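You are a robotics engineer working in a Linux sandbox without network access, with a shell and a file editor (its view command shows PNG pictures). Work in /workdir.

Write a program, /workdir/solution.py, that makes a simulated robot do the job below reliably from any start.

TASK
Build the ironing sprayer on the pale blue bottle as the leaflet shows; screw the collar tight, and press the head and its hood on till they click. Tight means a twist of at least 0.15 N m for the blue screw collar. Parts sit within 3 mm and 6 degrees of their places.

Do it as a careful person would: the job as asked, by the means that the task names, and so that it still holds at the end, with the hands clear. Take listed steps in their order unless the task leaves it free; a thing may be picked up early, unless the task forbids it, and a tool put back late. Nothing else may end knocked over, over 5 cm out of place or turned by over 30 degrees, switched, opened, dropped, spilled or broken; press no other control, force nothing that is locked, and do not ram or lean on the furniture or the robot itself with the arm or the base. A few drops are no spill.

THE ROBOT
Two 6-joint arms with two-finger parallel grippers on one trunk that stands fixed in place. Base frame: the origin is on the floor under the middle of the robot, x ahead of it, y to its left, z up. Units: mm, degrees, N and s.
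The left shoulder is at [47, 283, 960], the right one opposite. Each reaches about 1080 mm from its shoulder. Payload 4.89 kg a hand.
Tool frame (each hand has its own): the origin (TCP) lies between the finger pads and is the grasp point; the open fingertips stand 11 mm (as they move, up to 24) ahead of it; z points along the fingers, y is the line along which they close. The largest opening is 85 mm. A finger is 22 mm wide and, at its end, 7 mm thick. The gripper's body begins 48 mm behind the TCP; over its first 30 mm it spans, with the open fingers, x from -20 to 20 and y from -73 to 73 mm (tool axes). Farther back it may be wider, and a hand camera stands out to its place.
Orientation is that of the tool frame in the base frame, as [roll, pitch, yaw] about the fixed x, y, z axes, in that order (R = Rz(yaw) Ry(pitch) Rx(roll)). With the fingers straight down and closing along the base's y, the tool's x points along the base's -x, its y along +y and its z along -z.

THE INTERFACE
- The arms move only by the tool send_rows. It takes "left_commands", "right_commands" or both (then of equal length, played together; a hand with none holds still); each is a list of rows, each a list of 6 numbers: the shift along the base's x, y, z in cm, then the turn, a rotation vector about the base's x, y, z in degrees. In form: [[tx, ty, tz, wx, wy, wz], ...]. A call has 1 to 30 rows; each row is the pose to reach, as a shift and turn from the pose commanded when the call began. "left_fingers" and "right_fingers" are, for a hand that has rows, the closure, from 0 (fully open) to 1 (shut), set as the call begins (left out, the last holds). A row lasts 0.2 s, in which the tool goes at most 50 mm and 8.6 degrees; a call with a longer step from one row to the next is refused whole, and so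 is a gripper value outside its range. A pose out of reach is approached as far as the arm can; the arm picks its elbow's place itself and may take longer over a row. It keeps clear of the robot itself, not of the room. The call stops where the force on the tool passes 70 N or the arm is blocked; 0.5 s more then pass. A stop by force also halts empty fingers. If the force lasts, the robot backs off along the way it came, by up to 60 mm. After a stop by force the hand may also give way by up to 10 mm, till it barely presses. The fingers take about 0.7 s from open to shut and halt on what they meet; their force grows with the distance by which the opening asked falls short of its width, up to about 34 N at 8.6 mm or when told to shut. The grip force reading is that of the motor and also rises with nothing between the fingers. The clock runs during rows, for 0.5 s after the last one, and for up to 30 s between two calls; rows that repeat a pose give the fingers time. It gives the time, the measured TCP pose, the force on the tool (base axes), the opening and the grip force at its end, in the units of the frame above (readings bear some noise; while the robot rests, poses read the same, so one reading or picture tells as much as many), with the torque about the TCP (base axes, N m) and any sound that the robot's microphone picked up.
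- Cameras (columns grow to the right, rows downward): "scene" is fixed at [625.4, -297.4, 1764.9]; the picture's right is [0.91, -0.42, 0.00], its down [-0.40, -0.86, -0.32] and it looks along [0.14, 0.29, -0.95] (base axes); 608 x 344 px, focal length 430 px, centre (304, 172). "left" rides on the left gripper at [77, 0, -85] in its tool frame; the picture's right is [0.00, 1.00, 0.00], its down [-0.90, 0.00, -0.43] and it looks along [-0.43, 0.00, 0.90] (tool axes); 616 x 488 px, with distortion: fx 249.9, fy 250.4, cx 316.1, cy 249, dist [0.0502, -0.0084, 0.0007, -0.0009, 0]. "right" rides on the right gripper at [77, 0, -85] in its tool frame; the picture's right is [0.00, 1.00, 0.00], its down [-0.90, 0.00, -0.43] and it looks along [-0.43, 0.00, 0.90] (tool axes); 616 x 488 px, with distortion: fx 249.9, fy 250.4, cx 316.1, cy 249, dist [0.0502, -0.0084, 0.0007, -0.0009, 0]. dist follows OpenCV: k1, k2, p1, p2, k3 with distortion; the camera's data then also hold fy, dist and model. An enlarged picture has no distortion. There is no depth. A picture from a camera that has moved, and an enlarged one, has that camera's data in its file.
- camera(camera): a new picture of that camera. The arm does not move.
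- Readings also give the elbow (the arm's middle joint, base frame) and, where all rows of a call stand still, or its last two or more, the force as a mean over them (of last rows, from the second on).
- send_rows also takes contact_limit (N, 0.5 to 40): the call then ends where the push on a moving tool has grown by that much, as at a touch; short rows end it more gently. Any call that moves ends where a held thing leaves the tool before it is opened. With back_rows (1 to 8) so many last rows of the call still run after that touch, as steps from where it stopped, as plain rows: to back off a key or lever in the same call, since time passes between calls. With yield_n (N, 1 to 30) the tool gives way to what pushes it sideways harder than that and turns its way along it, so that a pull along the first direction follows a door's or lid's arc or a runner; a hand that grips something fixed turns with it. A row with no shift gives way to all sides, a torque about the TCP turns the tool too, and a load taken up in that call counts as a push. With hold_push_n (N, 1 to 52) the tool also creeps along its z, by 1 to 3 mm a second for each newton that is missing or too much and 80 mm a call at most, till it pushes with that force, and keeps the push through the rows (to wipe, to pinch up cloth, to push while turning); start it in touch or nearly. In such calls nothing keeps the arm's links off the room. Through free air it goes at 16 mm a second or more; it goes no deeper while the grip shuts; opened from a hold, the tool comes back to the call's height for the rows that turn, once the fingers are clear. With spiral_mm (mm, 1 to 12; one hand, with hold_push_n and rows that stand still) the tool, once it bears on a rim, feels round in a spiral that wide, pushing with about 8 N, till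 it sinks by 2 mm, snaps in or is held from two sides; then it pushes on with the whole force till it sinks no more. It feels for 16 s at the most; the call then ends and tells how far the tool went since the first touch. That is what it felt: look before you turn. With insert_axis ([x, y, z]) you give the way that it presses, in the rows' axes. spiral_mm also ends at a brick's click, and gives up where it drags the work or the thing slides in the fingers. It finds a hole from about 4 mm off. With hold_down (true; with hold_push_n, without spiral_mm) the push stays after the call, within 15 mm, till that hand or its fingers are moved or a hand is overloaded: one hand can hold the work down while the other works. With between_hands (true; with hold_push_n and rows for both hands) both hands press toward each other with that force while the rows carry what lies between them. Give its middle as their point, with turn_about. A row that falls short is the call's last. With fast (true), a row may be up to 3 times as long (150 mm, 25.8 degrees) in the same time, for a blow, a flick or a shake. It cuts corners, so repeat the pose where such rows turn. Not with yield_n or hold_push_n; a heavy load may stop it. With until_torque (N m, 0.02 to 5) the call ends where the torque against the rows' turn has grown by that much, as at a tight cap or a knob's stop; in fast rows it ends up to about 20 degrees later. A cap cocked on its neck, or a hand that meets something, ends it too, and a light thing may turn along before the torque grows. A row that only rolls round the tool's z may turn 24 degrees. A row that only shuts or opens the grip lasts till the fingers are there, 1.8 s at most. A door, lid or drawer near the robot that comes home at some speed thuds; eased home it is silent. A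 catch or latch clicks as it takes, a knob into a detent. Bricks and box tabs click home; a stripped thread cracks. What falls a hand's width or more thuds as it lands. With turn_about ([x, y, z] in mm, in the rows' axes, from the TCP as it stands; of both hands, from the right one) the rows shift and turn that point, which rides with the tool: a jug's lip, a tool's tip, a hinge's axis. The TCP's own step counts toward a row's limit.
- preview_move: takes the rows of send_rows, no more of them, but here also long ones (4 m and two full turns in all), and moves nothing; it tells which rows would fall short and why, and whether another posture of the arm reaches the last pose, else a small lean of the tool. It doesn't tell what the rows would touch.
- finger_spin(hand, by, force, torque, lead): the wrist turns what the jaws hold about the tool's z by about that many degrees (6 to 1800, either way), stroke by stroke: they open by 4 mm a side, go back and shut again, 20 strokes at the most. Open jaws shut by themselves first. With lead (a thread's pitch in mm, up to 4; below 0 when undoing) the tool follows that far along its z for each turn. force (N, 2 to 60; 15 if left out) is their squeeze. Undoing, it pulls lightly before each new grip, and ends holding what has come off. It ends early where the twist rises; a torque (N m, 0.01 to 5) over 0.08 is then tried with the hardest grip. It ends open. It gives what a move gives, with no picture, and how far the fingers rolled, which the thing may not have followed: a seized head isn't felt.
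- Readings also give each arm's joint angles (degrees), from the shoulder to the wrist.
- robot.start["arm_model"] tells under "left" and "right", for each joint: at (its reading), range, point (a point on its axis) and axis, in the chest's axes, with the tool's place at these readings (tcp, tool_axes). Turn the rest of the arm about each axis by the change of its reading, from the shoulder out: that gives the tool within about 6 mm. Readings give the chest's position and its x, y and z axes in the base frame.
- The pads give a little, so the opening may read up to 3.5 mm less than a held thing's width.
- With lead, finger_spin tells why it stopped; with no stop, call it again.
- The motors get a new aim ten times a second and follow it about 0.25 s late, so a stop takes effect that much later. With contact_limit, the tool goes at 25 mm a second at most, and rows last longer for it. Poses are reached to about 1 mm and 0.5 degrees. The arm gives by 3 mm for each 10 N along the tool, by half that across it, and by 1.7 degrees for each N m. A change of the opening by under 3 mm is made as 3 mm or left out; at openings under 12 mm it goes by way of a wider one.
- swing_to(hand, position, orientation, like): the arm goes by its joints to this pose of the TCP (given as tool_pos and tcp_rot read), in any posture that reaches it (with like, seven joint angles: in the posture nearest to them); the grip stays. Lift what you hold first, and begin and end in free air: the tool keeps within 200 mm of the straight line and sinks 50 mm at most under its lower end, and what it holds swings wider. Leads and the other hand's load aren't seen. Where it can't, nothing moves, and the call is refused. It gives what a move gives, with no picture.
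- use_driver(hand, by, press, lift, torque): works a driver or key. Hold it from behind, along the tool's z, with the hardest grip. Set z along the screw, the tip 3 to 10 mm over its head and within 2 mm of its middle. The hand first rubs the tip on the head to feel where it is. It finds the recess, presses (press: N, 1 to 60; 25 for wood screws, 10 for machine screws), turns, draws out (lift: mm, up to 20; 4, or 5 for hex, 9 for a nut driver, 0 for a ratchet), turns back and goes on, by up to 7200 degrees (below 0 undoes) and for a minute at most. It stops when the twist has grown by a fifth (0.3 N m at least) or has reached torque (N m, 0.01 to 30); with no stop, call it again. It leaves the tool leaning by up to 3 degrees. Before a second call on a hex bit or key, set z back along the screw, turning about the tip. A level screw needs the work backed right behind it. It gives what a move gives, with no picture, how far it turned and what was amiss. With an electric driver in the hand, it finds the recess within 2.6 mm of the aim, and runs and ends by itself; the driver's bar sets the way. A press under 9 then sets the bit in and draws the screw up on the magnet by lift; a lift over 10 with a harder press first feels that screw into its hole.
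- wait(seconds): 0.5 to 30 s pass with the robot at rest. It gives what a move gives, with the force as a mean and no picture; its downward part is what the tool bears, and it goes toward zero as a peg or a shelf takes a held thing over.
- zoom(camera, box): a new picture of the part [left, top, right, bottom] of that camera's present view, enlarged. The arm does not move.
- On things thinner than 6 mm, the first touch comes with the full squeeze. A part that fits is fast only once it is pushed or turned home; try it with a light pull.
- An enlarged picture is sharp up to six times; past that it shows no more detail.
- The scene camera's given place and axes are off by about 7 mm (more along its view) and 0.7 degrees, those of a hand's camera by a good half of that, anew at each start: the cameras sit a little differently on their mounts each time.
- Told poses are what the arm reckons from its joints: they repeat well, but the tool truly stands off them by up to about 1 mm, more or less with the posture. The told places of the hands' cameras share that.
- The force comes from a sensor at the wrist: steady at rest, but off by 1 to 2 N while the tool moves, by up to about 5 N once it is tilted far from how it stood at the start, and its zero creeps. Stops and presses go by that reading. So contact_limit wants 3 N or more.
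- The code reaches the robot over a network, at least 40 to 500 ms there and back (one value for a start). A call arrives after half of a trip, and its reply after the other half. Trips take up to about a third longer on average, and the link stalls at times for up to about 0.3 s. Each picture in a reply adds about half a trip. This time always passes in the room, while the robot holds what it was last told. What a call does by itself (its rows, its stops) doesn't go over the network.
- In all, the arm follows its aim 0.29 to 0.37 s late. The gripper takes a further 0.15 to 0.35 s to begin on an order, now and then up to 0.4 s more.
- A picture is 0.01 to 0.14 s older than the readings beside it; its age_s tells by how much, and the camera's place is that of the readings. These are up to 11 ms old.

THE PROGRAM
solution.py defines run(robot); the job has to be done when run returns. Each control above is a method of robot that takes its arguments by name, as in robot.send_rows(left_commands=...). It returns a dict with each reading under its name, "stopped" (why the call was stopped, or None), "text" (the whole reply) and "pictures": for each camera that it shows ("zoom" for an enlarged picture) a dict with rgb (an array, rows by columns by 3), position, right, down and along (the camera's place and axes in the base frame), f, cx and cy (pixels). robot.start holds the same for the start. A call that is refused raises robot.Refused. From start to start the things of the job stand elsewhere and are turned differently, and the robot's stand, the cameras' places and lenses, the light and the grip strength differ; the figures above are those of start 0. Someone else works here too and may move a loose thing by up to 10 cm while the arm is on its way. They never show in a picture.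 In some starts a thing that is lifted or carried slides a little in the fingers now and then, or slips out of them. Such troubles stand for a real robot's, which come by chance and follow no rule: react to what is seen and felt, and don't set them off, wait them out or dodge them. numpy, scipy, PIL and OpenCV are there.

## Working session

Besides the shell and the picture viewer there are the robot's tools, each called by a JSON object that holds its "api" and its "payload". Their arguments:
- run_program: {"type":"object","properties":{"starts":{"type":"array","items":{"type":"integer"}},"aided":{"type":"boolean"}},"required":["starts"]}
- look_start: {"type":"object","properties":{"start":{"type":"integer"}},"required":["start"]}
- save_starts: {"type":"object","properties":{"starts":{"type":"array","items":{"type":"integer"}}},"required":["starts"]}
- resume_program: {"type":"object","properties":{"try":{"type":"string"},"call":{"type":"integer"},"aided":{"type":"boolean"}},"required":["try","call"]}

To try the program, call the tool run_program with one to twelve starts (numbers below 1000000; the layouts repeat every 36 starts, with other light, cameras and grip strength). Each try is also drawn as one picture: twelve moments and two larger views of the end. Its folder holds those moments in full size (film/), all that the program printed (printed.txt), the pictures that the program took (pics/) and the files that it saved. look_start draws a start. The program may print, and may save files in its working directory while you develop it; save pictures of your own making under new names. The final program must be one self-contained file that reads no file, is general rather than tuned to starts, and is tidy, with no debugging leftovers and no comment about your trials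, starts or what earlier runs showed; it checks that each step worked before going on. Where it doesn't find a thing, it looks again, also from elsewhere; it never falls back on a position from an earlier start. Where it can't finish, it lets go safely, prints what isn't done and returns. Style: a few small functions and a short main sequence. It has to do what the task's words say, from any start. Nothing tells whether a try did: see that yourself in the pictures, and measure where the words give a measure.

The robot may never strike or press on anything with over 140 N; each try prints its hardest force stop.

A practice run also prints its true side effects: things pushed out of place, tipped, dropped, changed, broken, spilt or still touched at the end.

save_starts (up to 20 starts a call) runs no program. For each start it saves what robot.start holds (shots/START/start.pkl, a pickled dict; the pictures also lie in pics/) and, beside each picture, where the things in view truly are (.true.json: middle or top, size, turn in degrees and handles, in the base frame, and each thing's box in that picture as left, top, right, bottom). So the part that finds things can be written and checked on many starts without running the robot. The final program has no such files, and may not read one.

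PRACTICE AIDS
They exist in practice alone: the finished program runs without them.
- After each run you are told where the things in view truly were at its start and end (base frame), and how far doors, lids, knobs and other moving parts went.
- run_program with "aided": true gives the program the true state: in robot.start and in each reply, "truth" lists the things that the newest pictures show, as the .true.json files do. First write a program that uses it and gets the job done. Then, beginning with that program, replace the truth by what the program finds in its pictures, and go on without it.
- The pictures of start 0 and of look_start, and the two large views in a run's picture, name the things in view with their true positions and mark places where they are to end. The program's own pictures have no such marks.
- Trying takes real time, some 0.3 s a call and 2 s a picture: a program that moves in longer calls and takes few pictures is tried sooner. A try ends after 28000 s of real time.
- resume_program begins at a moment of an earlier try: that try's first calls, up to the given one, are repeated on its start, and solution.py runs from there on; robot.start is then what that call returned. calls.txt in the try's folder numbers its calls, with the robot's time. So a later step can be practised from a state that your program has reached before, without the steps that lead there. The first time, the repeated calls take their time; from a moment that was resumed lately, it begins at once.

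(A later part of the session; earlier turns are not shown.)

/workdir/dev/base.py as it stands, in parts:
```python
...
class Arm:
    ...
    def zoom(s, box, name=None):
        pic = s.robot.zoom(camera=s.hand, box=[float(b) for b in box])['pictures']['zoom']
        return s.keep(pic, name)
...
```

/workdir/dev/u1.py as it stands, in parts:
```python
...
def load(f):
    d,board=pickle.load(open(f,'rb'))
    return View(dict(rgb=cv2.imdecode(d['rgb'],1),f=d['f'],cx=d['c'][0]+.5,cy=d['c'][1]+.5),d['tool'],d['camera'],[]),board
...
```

View /workdir/runs/061_start161/film.png

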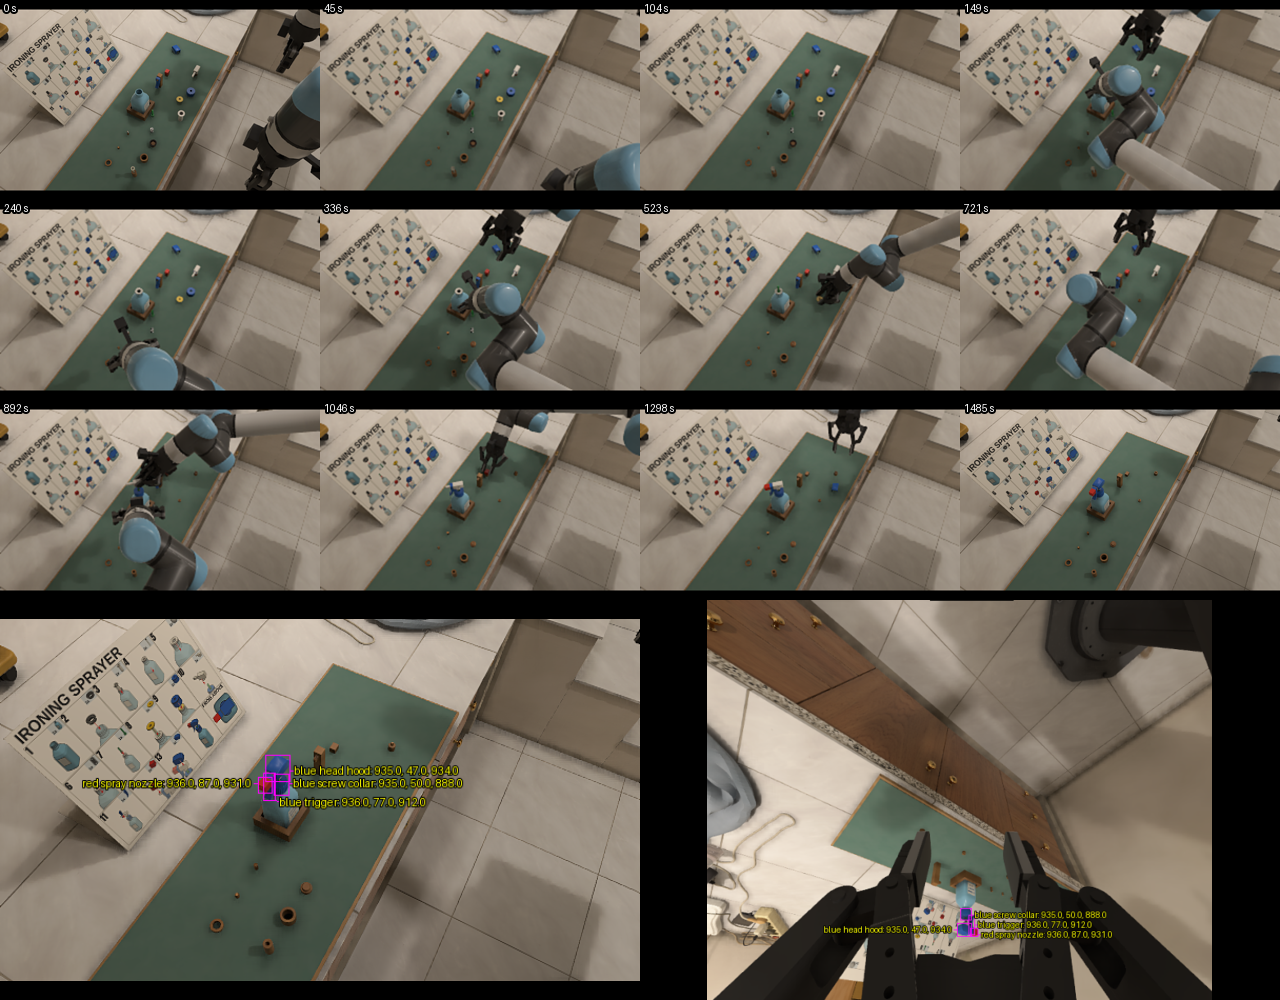

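View /workdir/runs/061_start160/film.png

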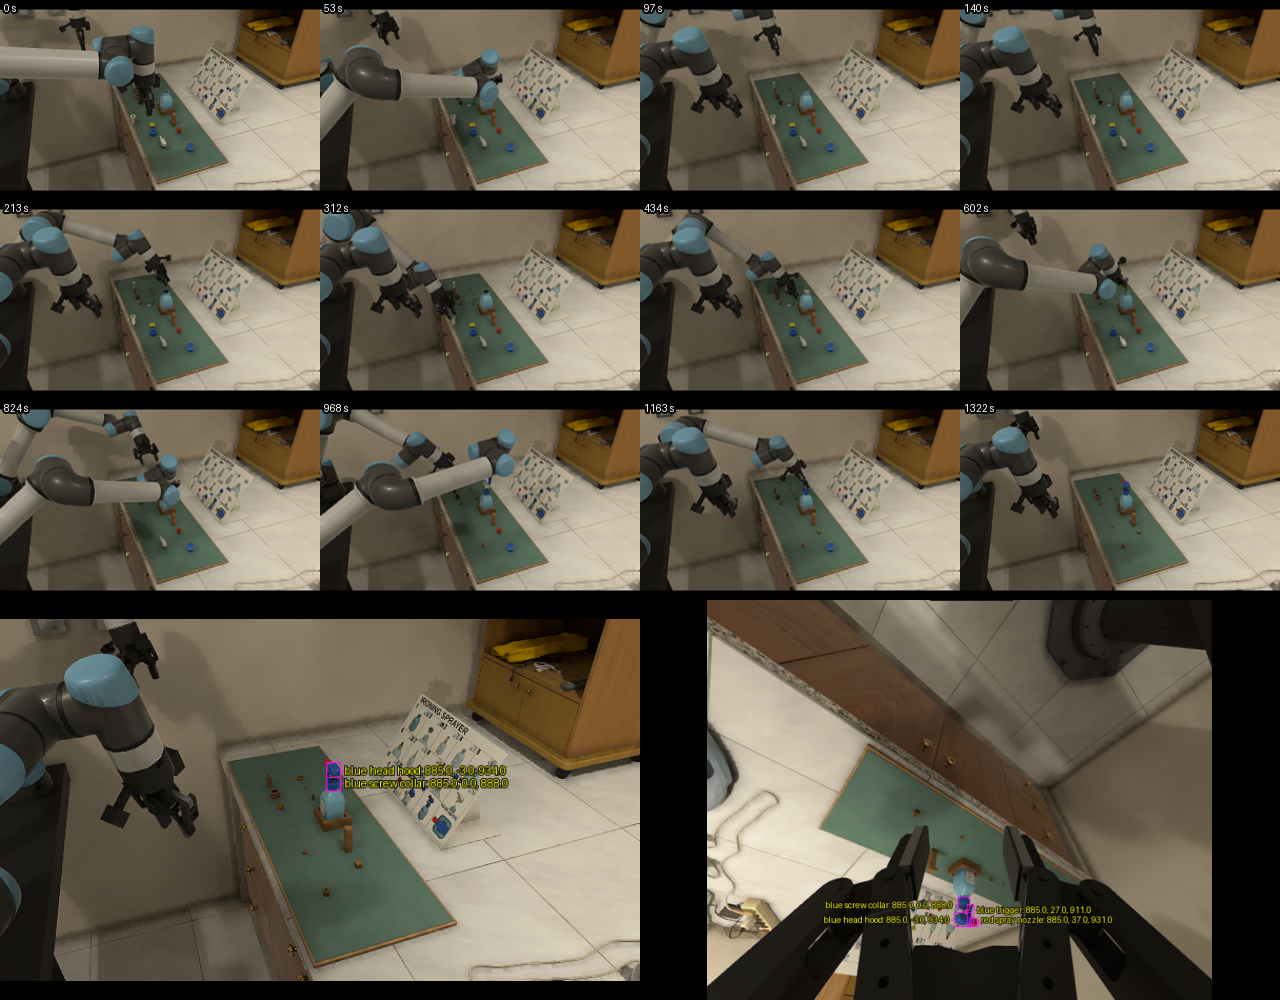

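```bash
cd /workdir; ls runs/061_start161 runs/061_start161/film; ls runs/061_start161/pics | wc -l; grep -n 'left the tool\|stopped' runs/061_start161/calls.txt | head; head -5 runs/061_start161/calls.txt
```

```text
runs/061_start161:
calls.txt
film
film.png
pics
printed.txt
solution.py

runs/061_start161/film:
00_0s.png
01_45s.png
02_104s.png
03_149s.png
04_240s.png
05_336s.png
06_523s.png
07_721s.png
08_892s.png
09_1046s.png
10_1298s.png
11_1485s.png
344
1 2.5 s send_rows
2 2.8 s zoom
3 5.6 s send_rows
4 5.9 s zoom
5 9.8 s send_rows
```

{"api": "run_program", "payload": {"starts": [168,169,170,171,172,173,174,175,176,177,178,179], "aided": false}}

```text
start 168: the program ran to its end; ended at 1304 s after 654 calls; force stops 0; side effects: none; picture: runs/062_start168/film.png
truly, at the start (base frame, mm): black neck seal middle [665.0, 110.0, 774.0], turned -90.0 degrees; white pump barrel middle [632.0, 23.0, 788.0], turned -18.0 degrees; long dip tube middle [665.0, 240.0, 802.0], turned -90.0 degrees; steel return spring middle [812.0, 83.0, 774.0], turned -15.0 degrees; green pump piston middle [765.0, 149.0, 785.0], turned -145.0 degrees; yellow guide bush middle [665.0, -110.0, 774.0], turned -90.0 degrees; blue trigger middle [775.0, -119.0, 806.0], turned -90.0 degrees; red spray nozzle middle [775.0, -205.0, 784.0], turned -90.0 degrees; blue screw collar middle [708.0, -345.0, 773.0], turned 175.0 degrees; white spray head middle [665.0, -259.0, 789.0], turned -90.0 degrees; blue head hood middle [657.0, -154.0, 773.0], turned -175.0 degrees; pale blue sprayer bottle middle [785.0, 0.0, 824.0], turned -90.0 degrees
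truly, at the end (base frame, mm): black neck seal middle [785.0, 1.0, 885.0], turned -89.0 degrees; white pump barrel middle [785.0, 0.0, 867.0], turned -16.0 degrees; long dip tube middle [785.0, 1.0, 813.0], turned -112.0 degrees; steel return spring middle [785.0, 0.0, 865.0], turned -10.0 degrees; green pump piston middle [785.0, 1.0, 900.0], turned -149.0 degrees; yellow guide bush middle [785.0, 1.0, 892.0], turned -132.0 degrees; blue trigger middle [786.0, 26.0, 912.0], turned -91.0 degrees; red spray nozzle middle [786.0, 36.0, 931.0], turned -91.0 degrees; blue screw collar middle [785.0, 0.0, 888.0], turned -178.0 degrees; white spray head middle [785.0, 12.0, 927.0], turned -91.0 degrees; blue head hood middle [785.0, -4.0, 934.0], turned -91.0 degrees
truly, parts that move: top left built-in cupboard drawer slides from 0 (shut) to 353 (open) mm: 0 at the start, 0 to 0 on the way, 0 at the end; left built-in cupboard door turns from 0 (shut) to 108 (open) degrees: 0 at the start, 0 to 0 on the way, 0 at the end; right built-in cupboard door turns from 0 (shut) to 108 (open) degrees: 0 at the start, 0 to 0 on the way, 0 at the end
The sprayer is built.

start 169: the program ran to its end; ended at 1489 s after 629 calls; force stops 0; side effects: none; picture: runs/062_start169/film.png
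truly, at the start (base frame, mm): black neck seal middle [715.0, 160.0, 774.0], turned -90.0 degrees; white pump barrel middle [639.0, 187.0, 788.0], turned 99.0 degrees; long dip tube middle [715.0, 290.0, 802.0], turned -90.0 degrees; steel valve ball middle [820.0, 170.0, 782.0], turned -90.0 degrees; steel return spring middle [803.0, 108.0, 774.0], turned 98.0 degrees; green pump piston middle [773.0, 20.0, 785.0], turned 32.0 degrees; yellow guide bush middle [715.0, -60.0, 774.0], turned -90.0 degrees; blue trigger middle [825.0, -69.0, 806.0], turned -90.0 degrees; red spray nozzle middle [825.0, -155.0, 784.0], turned -90.0 degrees; blue screw collar middle [745.0, -278.0, 773.0], turned -83.0 degrees; white spray head middle [715.0, -209.0, 789.0], turned -90.0 degrees; blue head hood middle [846.0, -284.0, 773.0], turned -77.0 degrees; pale blue sprayer bottle middle [835.0, 50.0, 824.0], turned -90.0 degrees; sprayer work board middle [790.0, 50.0, 794.0], turned -90.0 degrees
truly, at the end (base frame, mm): black neck seal middle [835.0, 50.0, 885.0], turned -91.0 degrees; white pump barrel middle [835.0, 50.0, 867.0], turned 102.0 degrees; long dip tube middle [835.0, 50.0, 813.0], turned -104.0 degrees; steel return spring middle [835.0, 50.0, 865.0], turned 142.0 degrees; green pump piston middle [835.0, 51.0, 900.0], turned 25.0 degrees; yellow guide bush middle [835.0, 50.0, 892.0], turned -100.0 degrees; blue trigger middle [836.0, 77.0, 911.0], turned -92.0 degrees; red spray nozzle middle [836.0, 87.0, 931.0], turned -92.0 degrees; blue screw collar middle [835.0, 50.0, 888.0], turned -107.0 degrees; white spray head middle [835.0, 63.0, 927.0], turned -92.0 degrees; blue head hood middle [835.0, 47.0, 934.0], turned -92.0 degrees
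truly, parts that move: top left built-in cupboard drawer slides from 0 (shut) to 353 (open) mm: 0 at the start, 0 to 0 on the way, 0 at the end; left built-in cupboard door turns from 0 (shut) to 108 (open) degrees: 0 at the start, 0 to 0 on the way, 0 at the end
The sprayer is built.

start 170: the program ran to its end; ended at 1287 s after 632 calls; force stops 0; side effects: none; picture: runs/062_start170/film.png
truly, at the start (base frame, mm): black neck seal middle [665.0, 260.0, 774.0], turned -90.0 degrees; white pump barrel middle [669.0, 174.0, 788.0], turned -110.0 degrees; long dip tube middle [665.0, 390.0, 802.0], turned -90.0 degrees; steel return spring middle [770.0, 335.0, 774.0], turned -90.0 degrees; green pump piston middle [708.0, 242.0, 785.0], turned 91.0 degrees; yellow guide bush middle [665.0, 40.0, 774.0], turned -90.0 degrees; blue trigger middle [775.0, 31.0, 806.0], turned -90.0 degrees; red spray nozzle middle [775.0, -55.0, 784.0], turned -90.0 degrees; blue screw collar middle [706.0, -16.0, 773.0], turned -120.0 degrees; white spray head middle [665.0, -109.0, 789.0], turned -90.0 degrees; blue head hood middle [815.0, -177.0, 773.0], turned 87.0 degrees; pale blue sprayer bottle middle [785.0, 150.0, 824.0], turned -90.0 degrees
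truly, at the end (base frame, mm): black neck seal middle [785.0, 151.0, 885.0], turned -91.0 degrees; white pump barrel middle [785.0, 151.0, 867.0], turned -104.0 degrees; long dip tube middle [785.0, 151.0, 813.0], turned -106.0 degrees; steel return spring middle [785.0, 151.0, 865.0], turned -97.0 degrees; green pump piston middle [785.0, 151.0, 900.0], turned 86.0 degrees; yellow guide bush middle [785.0, 151.0, 892.0], turned -104.0 degrees; blue trigger middle [786.0, 177.0, 911.0], turned -92.0 degrees; red spray nozzle middle [786.0, 187.0, 930.0], turned -91.0 degrees; blue screw collar middle [785.0, 150.0, 888.0], turned -132.0 degrees; white spray head middle [786.0, 162.0, 927.0], turned -92.0 degrees; blue head hood middle [785.0, 147.0, 934.0], turned -91.0 degrees
truly, parts that move: top left built-in cupboard drawer slides from 0 (shut) to 353 (open) mm: 0 at the start, 0 to 0 on the way, 0 at the end; left built-in cupboard door turns from 0 (shut) to 108 (open) degrees: 0 at the start, 0 to 0 on the way, 0 at the end
The sprayer is built.

start 171: the program ran to its end; ended at 1184 s after 613 calls; force stops 0; side effects: none; picture: runs/062_start171/film.png
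truly, at the start (base frame, mm): black neck seal middle [665.0, 110.0, 774.0], turned -90.0 degrees; white pump barrel middle [612.0, -86.0, 788.0], turned -168.0 degrees; long dip tube middle [665.0, 240.0, 802.0], turned -90.0 degrees; steel valve ball middle [770.0, 120.0, 782.0], turned -90.0 degrees; steel return spring middle [726.0, 63.0, 774.0], turned -43.0 degrees; green pump piston middle [713.0, 152.0, 785.0], turned -81.0 degrees; yellow guide bush middle [665.0, -110.0, 774.0], turned -90.0 degrees; blue trigger middle [775.0, -119.0, 806.0], turned -90.0 degrees; red spray nozzle middle [775.0, -205.0, 784.0], turned -90.0 degrees; blue screw collar middle [711.0, -262.0, 773.0], turned 1.0 degrees; white spray head middle [665.0, -259.0, 789.0], turned -90.0 degrees; blue head hood middle [732.0, -380.0, 773.0], turned 119.0 degrees; pale blue sprayer bottle middle [785.0, 0.0, 824.0], turned -90.0 degrees; sprayer work board middle [740.0, 0.0, 794.0], turned -90.0 degrees
truly, at the end (base frame, mm): black neck seal middle [786.0, 0.0, 885.0], turned -90.0 degrees; white pump barrel middle [786.0, 0.0, 867.0], turned 180.0 degrees; long dip tube middle [785.0, 0.0, 813.0], turned -110.0 degrees; steel return spring middle [785.0, 0.0, 865.0], turned -38.0 degrees; green pump piston middle [786.0, 0.0, 900.0], turned -89.0 degrees; yellow guide bush middle [786.0, 0.0, 892.0], turned -90.0 degrees; blue trigger middle [786.0, 26.0, 911.0], turned -90.0 degrees; red spray nozzle middle [786.0, 37.0, 930.0], turned -90.0 degrees; blue screw collar middle [785.0, 0.0, 888.0], turned -129.0 degrees; white spray head middle [785.0, 12.0, 927.0], turned -90.0 degrees; blue head hood middle [785.0, -3.0, 934.0], turned -90.0 degrees
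truly, parts that move: top left built-in cupboard drawer slides from 0 (shut) to 353 (open) mm: 0 at the start, 0 to 0 on the way, 0 at the end; left built-in cupboard door turns from 0 (shut) to 108 (open) degrees: 0 at the start, 0 to 0 on the way, 0 at the end; right built-in cupboard door turns from 0 (shut) to 108 (open) degrees: 0 at the start, 0 to 0 on the way, 0 at the end
The sprayer is built.

start 172: the program ran to its end; ended at 1166 s after 627 calls; force stops 0; side effects: none; picture: runs/062_start172/film.png
truly, at the start (base frame, mm): black neck seal middle [715.0, 210.0, 774.0], turned -90.0 degrees; white pump barrel middle [658.0, 94.0, 788.0], turned 164.0 degrees; long dip tube middle [715.0, 340.0, 802.0], turned -90.0 degrees; steel valve ball middle [820.0, 220.0, 782.0], turned -90.0 degrees; steel return spring middle [828.0, 171.0, 774.0], turned 155.0 degrees; green pump piston middle [847.0, 242.0, 785.0], turned -132.0 degrees; yellow guide bush middle [715.0, -10.0, 774.0], turned -90.0 degrees; blue trigger middle [825.0, -19.0, 806.0], turned -90.0 degrees; red spray nozzle middle [825.0, -105.0, 784.0], turned -90.0 degrees; blue screw collar middle [773.0, -174.0, 773.0], turned -161.0 degrees; white spray head middle [715.0, -159.0, 789.0], turned -90.0 degrees; blue head hood middle [754.0, -66.0, 773.0], turned -55.0 degrees; pale blue sprayer bottle middle [835.0, 100.0, 824.0], turned -90.0 degrees
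truly, at the end (base frame, mm): black neck seal middle [835.0, 100.0, 885.0], turned -88.0 degrees; white pump barrel middle [835.0, 100.0, 867.0], turned 168.0 degrees; long dip tube middle [835.0, 100.0, 813.0], turned -102.0 degrees; steel valve ball middle [835.0, 100.0, 854.0], turned -140.0 degrees; steel return spring middle [835.0, 101.0, 865.0], turned 144.0 degrees; green pump piston middle [835.0, 101.0, 900.0], turned -135.0 degrees; yellow guide bush middle [835.0, 101.0, 892.0], turned -98.0 degrees; blue trigger middle [835.0, 127.0, 911.0], turned -90.0 degrees; red spray nozzle middle [835.0, 137.0, 930.0], turned -90.0 degrees; blue screw collar middle [835.0, 100.0, 888.0], turned 108.0 degrees; white spray head middle [835.0, 113.0, 926.0], turned -90.0 degrees; blue head hood middle [834.0, 97.0, 934.0], turned -90.0 degrees
truly, parts that move: top left built-in cupboard drawer slides from 0 (shut) to 353 (open) mm: 0 at the start, 0 to 0 on the way, 0 at the end; left built-in cupboard door turns from 0 (shut) to 108 (open) degrees: 0 at the start, 0 to 0 on the way, 0 at the end
Trouble: the spring is not where it was seen
The sprayer is built.

start 173: the program ran to its end; ended at 1436 s after 670 calls; force stops 0; side effects: none; picture: runs/062_start173/film.png
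truly, at the start (base frame, mm): black neck seal middle [815.0, 110.0, 774.0], turned -90.0 degrees; white pump barrel middle [752.0, -138.0, 788.0], turned 77.0 degrees; long dip tube middle [815.0, 240.0, 802.0], turned -90.0 degrees; steel return spring middle [901.0, -53.0, 774.0], turned -150.0 degrees; green pump piston middle [864.0, 36.0, 785.0], turned 79.0 degrees; yellow guide bush middle [815.0, -110.0, 774.0], turned -90.0 degrees; blue trigger middle [925.0, -119.0, 806.0], turned -90.0 degrees; red spray nozzle middle [925.0, -205.0, 784.0], turned -90.0 degrees; blue screw collar middle [815.0, -180.0, 773.0], turned -90.0 degrees; white spray head middle [815.0, -259.0, 789.0], turned -90.0 degrees; blue head hood middle [881.0, -218.0, 773.0], turned 96.0 degrees
truly, at the end (base frame, mm): black neck seal middle [935.0, 0.0, 885.0], turned -90.0 degrees; white pump barrel middle [935.0, 0.0, 867.0], turned 76.0 degrees; long dip tube middle [935.0, 0.0, 813.0], turned -96.0 degrees; steel return spring middle [935.0, 0.0, 865.0], turned -155.0 degrees; green pump piston middle [935.0, 1.0, 900.0], turned 133.0 degrees; yellow guide bush middle [935.0, 0.0, 892.0], turned -95.0 degrees; blue trigger middle [936.0, 26.0, 911.0], turned -91.0 degrees; red spray nozzle middle [936.0, 37.0, 930.0], turned -91.0 degrees; blue screw collar middle [935.0, 0.0, 888.0], turned -119.0 degrees; white spray head middle [935.0, 12.0, 926.0], turned -91.0 degrees; blue head hood middle [935.0, -3.0, 934.0], turned -91.0 degrees
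truly, parts that move: top left built-in cupboard drawer slides from 0 (shut) to 353 (open) mm: 0 at the start, 0 to 0 on the way, 0 at the end; left built-in cupboard door turns from 0 (shut) to 108 (open) degrees: 0 at the start, 0 to 0 on the way, 0 at the end
Trouble: the spring is not seen in its place
The sprayer is built.

start 174: the program ran to its end; ended at 1263 s after 658 calls; force stops 0; side effects: none; picture: runs/062_start174/film.png
truly, at the start (base frame, mm): black neck seal middle [715.0, 260.0, 774.0], turned -90.0 degrees; white pump barrel middle [679.0, 90.0, 788.0], turned 50.0 degrees; long dip tube middle [715.0, 390.0, 802.0], turned -90.0 degrees; steel valve ball middle [820.0, 270.0, 782.0], turned -90.0 degrees; steel return spring middle [757.0, 250.0, 774.0], turned -76.0 degrees; green pump piston middle [820.0, 400.0, 785.0], turned -90.0 degrees; yellow guide bush middle [715.0, 40.0, 774.0], turned -90.0 degrees; blue trigger middle [825.0, 31.0, 806.0], turned -90.0 degrees; red spray nozzle middle [825.0, -55.0, 784.0], turned -90.0 degrees; blue screw collar middle [771.0, -190.0, 773.0], turned -26.0 degrees; white spray head middle [715.0, -109.0, 789.0], turned -90.0 degrees; blue head hood middle [838.0, -160.0, 773.0], turned 14.0 degrees; pale blue sprayer bottle middle [835.0, 150.0, 824.0], turned -90.0 degrees; sprayer work board middle [790.0, 150.0, 794.0], turned -90.0 degrees
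truly, at the end (base frame, mm): black neck seal middle [835.0, 150.0, 885.0], turned -90.0 degrees; white pump barrel middle [835.0, 150.0, 867.0], turned 45.0 degrees; long dip tube middle [835.0, 150.0, 813.0], turned -95.0 degrees; steel valve ball middle [835.0, 150.0, 854.0], turned -108.0 degrees; steel return spring middle [835.0, 150.0, 865.0], turned -60.0 degrees; green pump piston middle [835.0, 151.0, 900.0], turned -74.0 degrees; yellow guide bush middle [835.0, 150.0, 892.0], turned -99.0 degrees; blue trigger middle [835.0, 177.0, 912.0], turned -91.0 degrees; red spray nozzle middle [836.0, 186.0, 931.0], turned -91.0 degrees; blue screw collar middle [835.0, 150.0, 888.0], turned -25.0 degrees; white spray head middle [835.0, 162.0, 927.0], turned -91.0 degrees; blue head hood middle [835.0, 146.0, 934.0], turned -91.0 degrees
truly, parts that move: top left built-in cupboard drawer slides from 0 (shut) to 353 (open) mm: 0 at the start, 0 to 0 on the way, 0 at the end; left built-in cupboard door turns from 0 (shut) to 108 (open) degrees: 0 at the start, 0 to 0 on the way, 0 at the end
The sprayer is built.

start 175: the program ran to its end; ended at 1217 s after 615 calls; force stops 0; side effects: none; picture: runs/062_start175/film.png
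truly, at the start (base frame, mm): black neck seal middle [715.0, 110.0, 774.0], turned -90.0 degrees; white pump barrel middle [715.0, 175.0, 788.0], turned -90.0 degrees; long dip tube middle [715.0, 240.0, 802.0], turned -90.0 degrees; steel valve ball middle [820.0, 120.0, 782.0], turned -90.0 degrees; steel return spring middle [770.0, -30.0, 774.0], turned 55.0 degrees; green pump piston middle [791.0, 151.0, 785.0], turned 61.0 degrees; yellow guide bush middle [715.0, -110.0, 774.0], turned -90.0 degrees; blue trigger middle [825.0, -119.0, 806.0], turned -90.0 degrees; red spray nozzle middle [825.0, -205.0, 784.0], turned -90.0 degrees; blue screw collar middle [829.0, -361.0, 773.0], turned -72.0 degrees; white spray head middle [715.0, -259.0, 789.0], turned -90.0 degrees; blue head hood middle [769.0, -315.0, 773.0], turned 174.0 degrees; pale blue sprayer bottle middle [835.0, 0.0, 824.0], turned -90.0 degrees
truly, at the end (base frame, mm): black neck seal middle [835.0, 0.0, 885.0], turned 76.0 degrees; white pump barrel middle [835.0, 0.0, 867.0], turned -34.0 degrees; long dip tube middle [835.0, 0.0, 813.0], turned -90.0 degrees; steel return spring middle [835.0, 0.0, 865.0], turned 72.0 degrees; green pump piston middle [835.0, 1.0, 900.0], turned 58.0 degrees; yellow guide bush middle [835.0, 0.0, 892.0], turned -94.0 degrees; blue trigger middle [835.0, 27.0, 910.0], turned -90.0 degrees; red spray nozzle middle [835.0, 37.0, 929.0], turned -90.0 degrees; blue screw collar middle [835.0, 0.0, 888.0], turned -93.0 degrees; white spray head middle [835.0, 13.0, 926.0], turned -90.0 degrees; blue head hood middle [834.0, -3.0, 934.0], turned -90.0 degrees
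truly, parts that move: top left built-in cupboard drawer slides from 0 (shut) to 353 (open) mm: 0 at the start, 0 to 0 on the way, 0 at the end; left built-in cupboard door turns from 0 (shut) to 108 (open) degrees: 0 at the start, 0 to 0 on the way, 0 at the end
The sprayer is built.

start 176: the program ran to its end; ended at 1156 s after 651 calls; force stops 0; side effects: none; picture: runs/062_start176/film.png
truly, at the start (base frame, mm): black neck seal middle [715.0, 210.0, 774.0], turned -90.0 degrees; white pump barrel middle [646.0, 148.0, 788.0], turned 157.0 degrees; long dip tube middle [715.0, 340.0, 802.0], turned -90.0 degrees; steel valve ball middle [820.0, 220.0, 782.0], turned -90.0 degrees; steel return spring middle [728.0, 56.0, 774.0], turned 31.0 degrees; green pump piston middle [753.0, 158.0, 785.0], turned -81.0 degrees; yellow guide bush middle [715.0, -10.0, 774.0], turned -90.0 degrees; blue trigger middle [825.0, -19.0, 806.0], turned -90.0 degrees; red spray nozzle middle [825.0, -105.0, 784.0], turned -90.0 degrees; blue screw collar middle [747.0, -76.0, 773.0], turned 122.0 degrees; white spray head middle [715.0, -159.0, 789.0], turned -90.0 degrees; blue head hood middle [714.0, -253.0, 773.0], turned -32.0 degrees; pale blue sprayer bottle middle [835.0, 100.0, 824.0], turned -90.0 degrees; sprayer work board middle [790.0, 100.0, 794.0], turned -90.0 degrees
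truly, at the end (base frame, mm): black neck seal middle [835.0, 100.0, 885.0], turned -89.0 degrees; white pump barrel middle [835.0, 100.0, 867.0], turned 168.0 degrees; long dip tube middle [835.0, 100.0, 813.0], turned -74.0 degrees; steel valve ball middle [835.0, 100.0, 854.0], turned -146.0 degrees; steel return spring middle [835.0, 100.0, 865.0], turned 22.0 degrees; green pump piston middle [835.0, 101.0, 900.0], turned -80.0 degrees; yellow guide bush middle [835.0, 100.0, 892.0], turned -100.0 degrees; blue trigger middle [836.0, 127.0, 912.0], turned -91.0 degrees; red spray nozzle middle [836.0, 137.0, 931.0], turned -91.0 degrees; blue screw collar middle [835.0, 100.0, 888.0], turned 113.0 degrees; white spray head middle [836.0, 112.0, 927.0], turned -91.0 degrees; blue head hood middle [835.0, 97.0, 934.0], turned -90.0 degrees
truly, parts that move: top left built-in cupboard drawer slides from 0 (shut) to 353 (open) mm: 0 at the start, 0 to 0 on the way, 0 at the end; left built-in cupboard door turns from 0 (shut) to 108 (open) degrees: 0 at the start, 0 to 0 on the way, 0 at the end; right built-in cupboard door turns from 0 (shut) to 108 (open) degrees: 0 at the start, 0 to 0 on the way, 0 at the end
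The sprayer is built.

start 177: the program ran to its end; ended at 1377 s after 607 calls; force stops 0; side effects: none; picture: runs/062_start177/film.png
truly, at the start (base frame, mm): black neck seal middle [665.0, 160.0, 774.0], turned -90.0 degrees; white pump barrel middle [611.0, 163.0, 788.0], turned -169.0 degrees; long dip tube middle [665.0, 290.0, 802.0], turned -90.0 degrees; steel valve ball middle [770.0, 170.0, 782.0], turned -90.0 degrees; steel return spring middle [795.0, 105.0, 774.0], turned -25.0 degrees; green pump piston middle [706.0, 163.0, 785.0], turned 70.0 degrees; yellow guide bush middle [665.0, -60.0, 774.0], turned -90.0 degrees; blue trigger middle [775.0, -69.0, 806.0], turned -90.0 degrees; red spray nozzle middle [775.0, -155.0, 784.0], turned -90.0 degrees; blue screw collar middle [683.0, -119.0, 773.0], turned -88.0 degrees; white spray head middle [665.0, -209.0, 789.0], turned -90.0 degrees; blue head hood middle [746.0, -208.0, 773.0], turned -73.0 degrees; pale blue sprayer bottle middle [785.0, 50.0, 824.0], turned -90.0 degrees; sprayer work board middle [740.0, 50.0, 794.0], turned -90.0 degrees
truly, at the end (base frame, mm): black neck seal middle [785.0, 50.0, 885.0], turned -98.0 degrees; white pump barrel middle [785.0, 50.0, 867.0], turned -168.0 degrees; long dip tube middle [785.0, 50.0, 813.0], turned -94.0 degrees; steel valve ball middle [785.0, 50.0, 854.0], turned -90.0 degrees; green pump piston middle [785.0, 51.0, 900.0], turned 68.0 degrees; yellow guide bush middle [785.0, 50.0, 892.0], turned -97.0 degrees; blue trigger middle [785.0, 77.0, 910.0], turned -91.0 degrees; red spray nozzle middle [786.0, 87.0, 930.0], turned -91.0 degrees; blue screw collar middle [785.0, 50.0, 888.0], turned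 -101.0 degrees; white spray head middle [785.0, 62.0, 926.0], turned -91.0 degrees; blue head hood middle [785.0, 47.0, 934.0], turned -91.0 degrees
truly, parts that move: top left built-in cupboard drawer slides from 0 (shut) to 353 (open) mm: 0 at the start, 0 to 0 on the way, 0 at the end; left built-in cupboard door turns from 0 (shut) to 108 (open) degrees: 0 at the start, 0 to 0 on the way, 0 at the end
The sprayer is built.

start 178: the program ran to its end; ended at 1119 s after 623 calls; force stops 0; side effects: none; picture: runs/062_start178/film.png
truly, at the start (base frame, mm): black neck seal middle [715.0, 210.0, 774.0], turned -90.0 degrees; white pump barrel middle [717.0, 169.0, 788.0], turned -180.0 degrees; long dip tube middle [715.0, 340.0, 802.0], turned -90.0 degrees; steel return spring middle [770.0, 106.0, 774.0], turned -177.0 degrees; green pump piston middle [744.0, 74.0, 785.0], turned -76.0 degrees; yellow guide bush middle [715.0, -10.0, 774.0], turned -90.0 degrees; blue trigger middle [825.0, -19.0, 806.0], turned -90.0 degrees; red spray nozzle middle [825.0, -105.0, 784.0], turned -90.0 degrees; blue screw collar middle [711.0, -60.0, 773.0], turned 101.0 degrees; white spray head middle [715.0, -159.0, 789.0], turned -90.0 degrees; blue head hood middle [764.0, -228.0, 773.0], turned 171.0 degrees
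truly, at the end (base frame, mm): black neck seal middle [836.0, 100.0, 885.0], turned -34.0 degrees; white pump barrel middle [835.0, 100.0, 867.0], turned -177.0 degrees; long dip tube middle [836.0, 100.0, 813.0], turned -102.0 degrees; steel return spring middle [835.0, 101.0, 865.0], turned -177.0 degrees; green pump piston middle [835.0, 101.0, 900.0], turned -84.0 degrees; yellow guide bush middle [835.0, 100.0, 892.0], turned -110.0 degrees; blue trigger middle [836.0, 127.0, 912.0], turned -90.0 degrees; red spray nozzle middle [836.0, 137.0, 931.0], turned -90.0 degrees; blue screw collar middle [835.0, 100.0, 888.0], turned 74.0 degrees; white spray head middle [836.0, 112.0, 927.0], turned -91.0 degrees; blue head hood middle [836.0, 96.0, 934.0], turned -91.0 degrees
truly, parts that move: top left built-in cupboard drawer slides from 0 (shut) to 353 (open) mm: 0 at the start, 0 to 0 on the way, 0 at the end; left built-in cupboard door turns from 0 (shut) to 108 (open) degrees: 0 at the start, 0 to 0 on the way, 0 at the end; right built-in cupboard door turns from 0 (shut) to 108 (open) degrees: 0 at the start, 0 to 0 on the way, 0 at the end
The sprayer is built.

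start 179: the program ran to its end; ended at 1749 s after 779 calls; force stops 0; side effects: none; picture: runs/062_start179/film.png
truly, at the start (base frame, mm): black neck seal middle [715.0, 210.0, 774.0], turned -90.0 degrees; white pump barrel middle [645.0, 82.0, 788.0], turned -63.0 degrees; long dip tube middle [715.0, 340.0, 802.0], turned -90.0 degrees; steel valve ball middle [820.0, 220.0, 782.0], turned -90.0 degrees; steel return spring middle [725.0, 57.0, 774.0], turned -114.0 degrees; green pump piston middle [793.0, 202.0, 785.0], turned 22.0 degrees; yellow guide bush middle [715.0, -10.0, 774.0], turned -90.0 degrees; blue trigger middle [825.0, -19.0, 806.0], turned -90.0 degrees; red spray nozzle middle [825.0, -105.0, 784.0], turned -90.0 degrees; blue screw collar middle [765.0, -254.0, 773.0], turned 121.0 degrees; white spray head middle [715.0, -159.0, 789.0], turned -90.0 degrees; blue head hood middle [798.0, -175.0, 773.0], turned 134.0 degrees; pale blue sprayer bottle middle [835.0, 100.0, 824.0], turned -90.0 degrees; sprayer work board middle [790.0, 100.0, 794.0], turned -90.0 degrees
truly, at the end (base frame, mm): black neck seal middle [835.0, 101.0, 885.0], turned -137.0 degrees; white pump barrel middle [835.0, 101.0, 867.0], turned -47.0 degrees; long dip tube middle [835.0, 101.0, 813.0], turned -110.0 degrees; green pump piston middle [835.0, 101.0, 900.0], turned 16.0 degrees; yellow guide bush middle [835.0, 101.0, 892.0], turned -100.0 degrees; blue trigger middle [836.0, 127.0, 911.0], turned -91.0 degrees; red spray nozzle middle [836.0, 137.0, 931.0], turned -91.0 degrees; blue screw collar middle [835.0, 100.0, 888.0], turned 125.0 degrees; white spray head middle [835.0, 113.0, 927.0], turned -91.0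 degrees; blue head hood middle [835.0, 97.0, 934.0], turned -91.0 degrees
truly, parts that move: top left built-in cupboard drawer slides from 0 (shut) to 353 (open) mm: 0 at the start, 0 to 0 on the way, 0 at the end; left built-in cupboard door turns from 0 (shut) to 108 (open) degrees: 0 at the start, 0 to 0 on the way, 0 at the end; right built-in cupboard door turns from 0 (shut) to 108 (open) degrees: 0 at the start, 0 to 0 on the way, 0 at the end
Trouble: stopped in row 3 (left hand): the held thing left the tool; the commanded pose is now the measured one
Trouble: stopped in row 3 (left hand): the held thing left the tool; the commanded pose is now the measured one
Trouble: the fingers met something beside the seal
Trouble: stopped in row 3 (left hand): the held thing left the tool; the commanded pose is now the measured one
Trouble: stopped in row 3 (left hand): the held thing left the tool; the commanded pose is now the measured one
Trouble: stopped in row 3 (left hand): the held thing left the tool; the commanded pose is now the measured one
The sprayer is built.
```

```bash
cd /workdir; cat > dev/s1.py <<'E'
from c1 import *
# all views down the barrel of the clean runs: recompute the measures
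rows=[]
for run in sorted(glob.glob('runs/06[12]_start*')):
    out=[]
    for f in sorted(glob.glob(run+'/pics/*zoom.json')):
        j=json.load(open(f))
        if j['along'][2]<-0.97 and 1035<j['position'][2]<1065 and j['f']>1400:
            out.append(f)
    print(run,len(out),[f[-13:-10] for f in out])
E
python dev/s1.py; ls runs/062_start173/pics | head -5; cat runs/062_start173/pics/*zoom.json | head -c 600
```

```text
runs/061_start156 8 ['076', '165', '186', '187', '200', '223', '224', '237']
runs/061_start157 7 ['163', '186', '187', '200', '223', '224', '237']
runs/061_start158 7 ['159', '182', '183', '196', '217', '218', '231']
runs/061_start159 8 ['073', '159', '183', '184', '197', '217', '218', '231']
runs/061_start160 8 ['108', '228', '251', '252', '263', '284', '285', '296']
runs/061_start161 8 ['076', '162', '185', '186', '199', '220', '221', '234']
runs/061_start162 8 ['076', '167', '188', '189', '202', '223', '224', '237']
runs/061_start163 8 ['072', '160', '183', '184', '197', '219', '220', '231']
runs/061_start164 8 ['076', '169', '191', '192', '202', '222', '223', '236']
runs/061_start165 8 ['070', '156', '178', '179', '192', '214', '215', '228']
runs/061_start166 7 ['152', '175', '176', '187', '212', '213', '224']
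runs/061_start167 5 ['163', '199', '222', '223', '234']
runs/062_start168 6 ['162', '186', '199', '220', '221', '234']
runs/062_start169 5 ['164', '186', '187', '200', '233']
runs/062_start170 7 ['161', '184', '185', '196', '217', '218', '231']
runs/062_start171 7 ['167', '188', '189', '202', '225', '226', '239']
runs/062_start172 7 ['171', '197', '198', '211', '245', '246', '259']
runs/062_start173 8 ['160', '183', '184', '195', '217', '218', '231', '279']
runs/062_start174 7 ['159', '182', '183', '197', '218', '219', '232']
runs/062_start175 6 ['165', '187', '200', '221', '222', '233']
runs/062_start176 8 ['073', '163', '192', '193', '206', '231', '232', '244']
runs/062_start177 5 ['162', '183', '184', '196', '228']
runs/062_start178 6 ['069', '158', '178', '179', '192', '225']
runs/062_start179 7 ['288', '362', '363', '375', '398', '399', '412']
000_left.json
000_left.png
000_right.json
000_right.png
000_scene.json
{"position": [661.0, 281.0, 1262.9], "right": [0.0021, 1.0, -0.0006], "down": [0.8616, -0.0015, 0.5076], "along": [0.5075, -0.0016, -0.8616], "f": 259.9, "cx": 314.2, "cy": 248.8, "age_s": 0.018}{"position": [661.9, -159.7, 1263.3], "right": [0.0007, 1.0, 0.0016], "down": [0.8628, -0.0014, 0.5055], "along": [0.5055, 0.001, -0.8628], "f": 259.9, "cx": 314.2, "cy": 248.8, "age_s": 0.044}{"position": [876.9, 150.3, 985.3], "right": [0.9436, 0.331, 0.002], "down": [0.1463, -0.4224, 0.8945], "along": [0.2969, -0.8438, -0.447], "f": 1438.6, "cx": 305.4, "cy": 361.1, "age_s": 0.023}{"position": [797.
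```

```bash
cd /workdir; python - <<'E'
from PIL import Image
import numpy as np
fs=[f'runs/062_start173/pics/{n}_zoom.png' for n in ('195','231','279')]+[f'runs/062_start172/pics/{n}_zoom.png' for n in ('211','259')]+['runs/061_start161/pics/234_zoom.png']
ims=[np.array(Image.open(f).convert('RGB'))[84:404,148:468] for f in fs]
ims=[(255*(i/255)**.6).astype('u1') for i in ims]
Image.fromarray(np.vstack([np.hstack(ims[:3]),np.hstack(ims[3:])])).save('/tmp/m.png')
E
grep -h 'BORE' runs/0[4-6]*/log.txt | awk '{n=$2; if(n=="dip") n="tube"; print n, $(NF-1), $NF}' | sed 's/g-r=//; s/g=//' | python -c "
import sys,numpy as np
d={}
for l in sys.stdin:
    n,a,b=l.split(); d.setdefault(n,[]).append((float(a),float(b)))
for n,v in d.items():
    v=np.array(v); k=0 if n=='tube' else 1; s=np.sort(v[:,k]); print(n,len(v),s[:14],np.median(s),s[-14:])
"
```

```text
tube 60 [-0.03 -0.03 -0.02 -0.02 -0.02 -0.02 -0.02 -0.02 -0.02 -0.02 -0.02 -0.02
 -0.02 -0.01] -0.01 [ 0.    0.    0.    0.   -0.    0.   -0.    0.    0.    0.01  0.01  0.21
  0.22  0.22]
spring 52 [-1.16 -1.12 -1.12 -1.08 -1.06 -0.88 -0.06 -0.03 -0.03 -0.03 -0.03 -0.02
 -0.02 -0.02] -0.01 [0.01 0.01 0.01 0.01 0.01 0.02 0.02 0.04 0.04 0.05 0.05 0.05 0.05 0.07]
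ball 52 [-0.1  -0.1  -0.09  0.91  0.92  0.93  0.93  0.93  0.93  0.93  0.93  0.93
  0.93  0.94] 0.96 [0.98 0.98 0.98 0.98 0.99 0.99 0.99 0.99 0.99 1.   1.   1.01 1.02 1.03]
```

View /tmp/m.png

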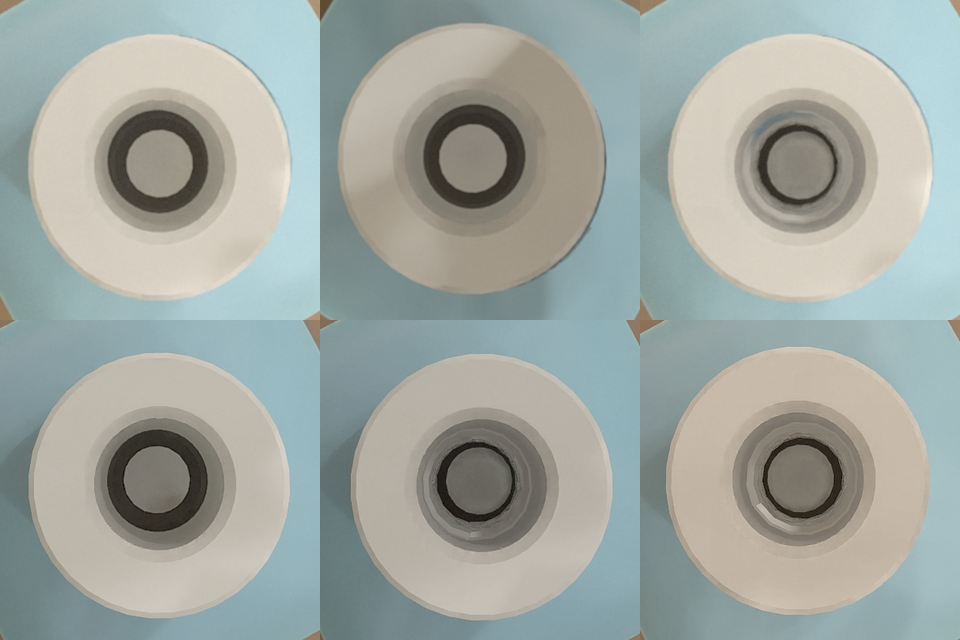

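```bash
cd /workdir; ls runs/062_start173/pics | grep 'zoom.png' | awk '{n=substr($0,1,3)+0; if(n>195&&n<262) printf "%d ",n}'; echo; ls runs/062_start179/pics | grep 'zoom.png' | awk '{n=substr($0,1,3)+0; if(n>30&&n<240) printf "%d ",n}'; echo; cat > dev/m2.py <<'E'
import sys,cv2,numpy as np
from PIL import Image
run,cols,w=sys.argv[1],int(sys.argv[2]),int(sys.argv[3]); ims=[]
for n in sys.argv[4:]:
    i=np.array(Image.open(f'runs/{run}/pics/{int(n):03d}_zoom.png').convert('RGB').resize((w,int(w*488/616))))
    i=np.ascontiguousarray((255*(i/255)**.75).astype('u1')); cv2.putText(i,n,(4,18),0,.6,(255,255,0),2); ims.append(i)
while len(ims)%cols: ims.append(ims[0]*0)
Image.fromarray(np.vstack([np.hstack(ims[k:k+cols]) for k in range(0,len(ims),cols)])).save('/tmp/m.png')
E
```

```text
200 203 217 218 219 231 241 243 245 247 248 252 
33 35 38 40 46 51 55 61 82 85 86 88 89 94 114 117 118 120 121 125 141 143 144 146 147 152 173 175 176 178 179 184 199 200 201 210 211 215 219 224 239 
```

```bash
cd /workdir; python dev/m2.py 062_start173 4 300 203 217 218 219 241 243 245 247 248 252; cp /tmp/m.png /tmp/m1.png; python dev/m2.py 062_start179 6 260 46 51 55 61 85 88 94 117 120 125 143 146 152 175 178 184 200 210 215 219 224 239
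```

```text
(no output)
```

View /tmp/m1.png

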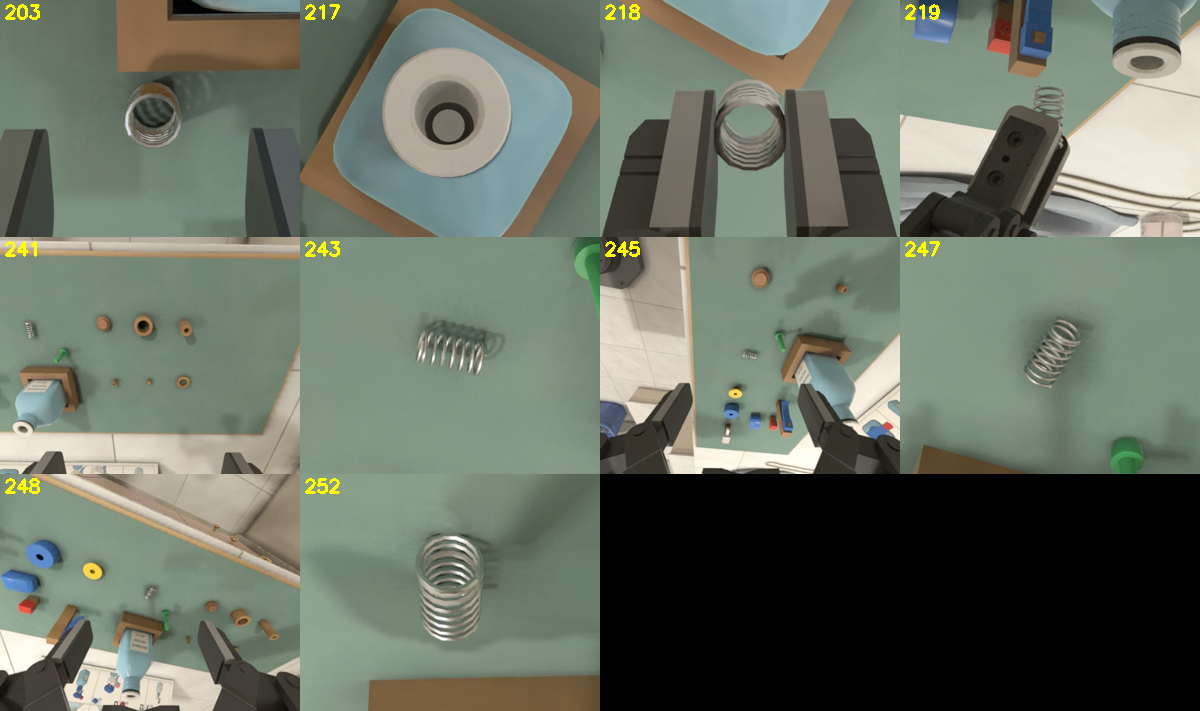

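View /tmp/m.png

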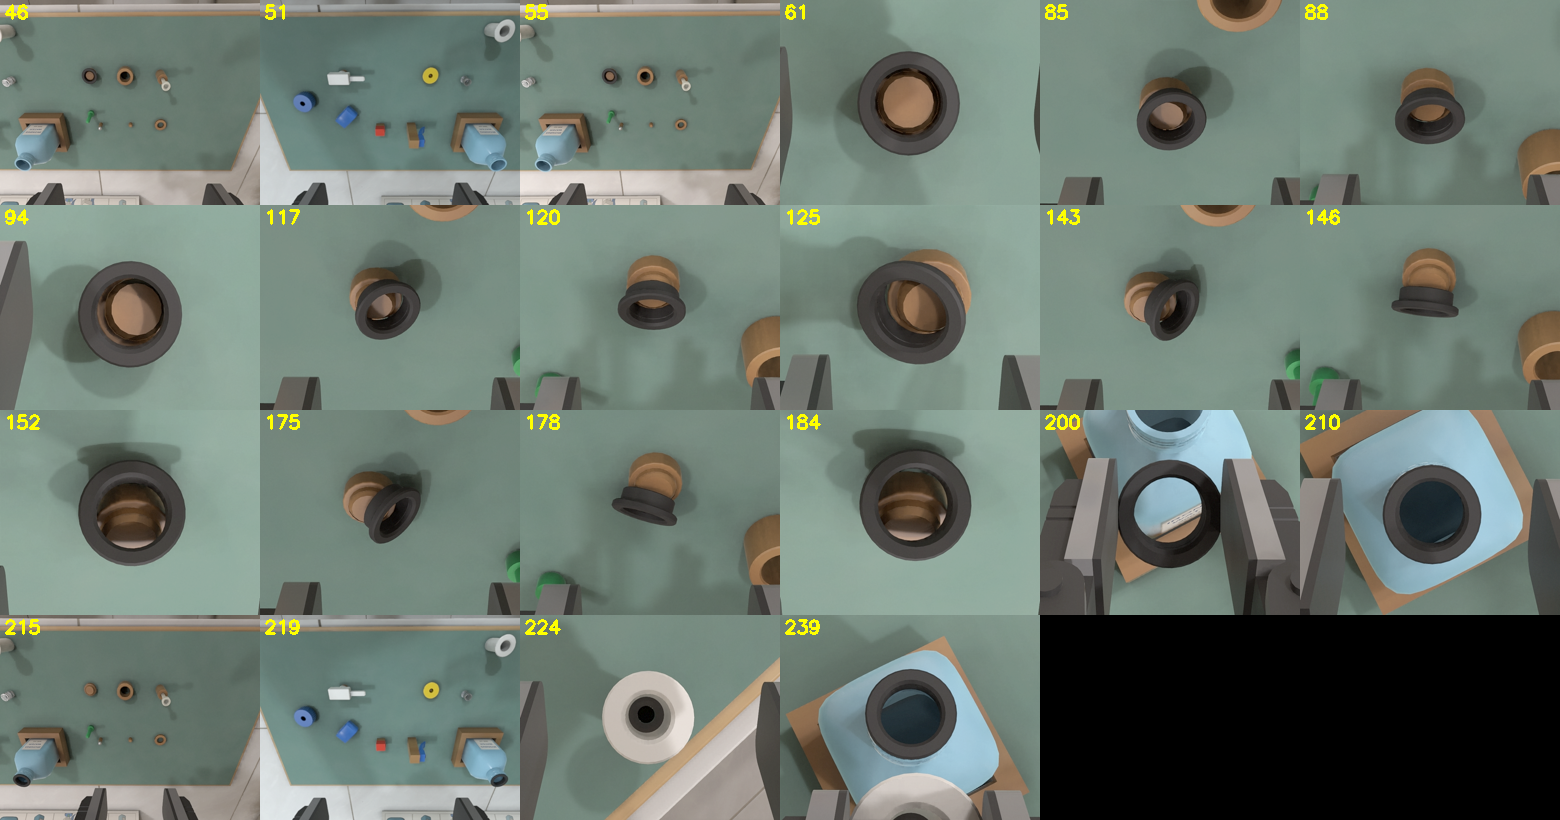

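```bash
cd /workdir; L=$(ls runs/062_start179/pics | grep 'zoom.png' | awk '{n=substr($0,1,3)+0; if(n>239&&n<400) printf "%d ",n}'); echo $L; python dev/m2.py 062_start179 8 190 $L
```

```text
240 241 250 251 255 259 273 274 275 288 291 295 313 316 317 319 320 323 340 342 343 345 346 349 362 363 364 375 380 384 398 399
```

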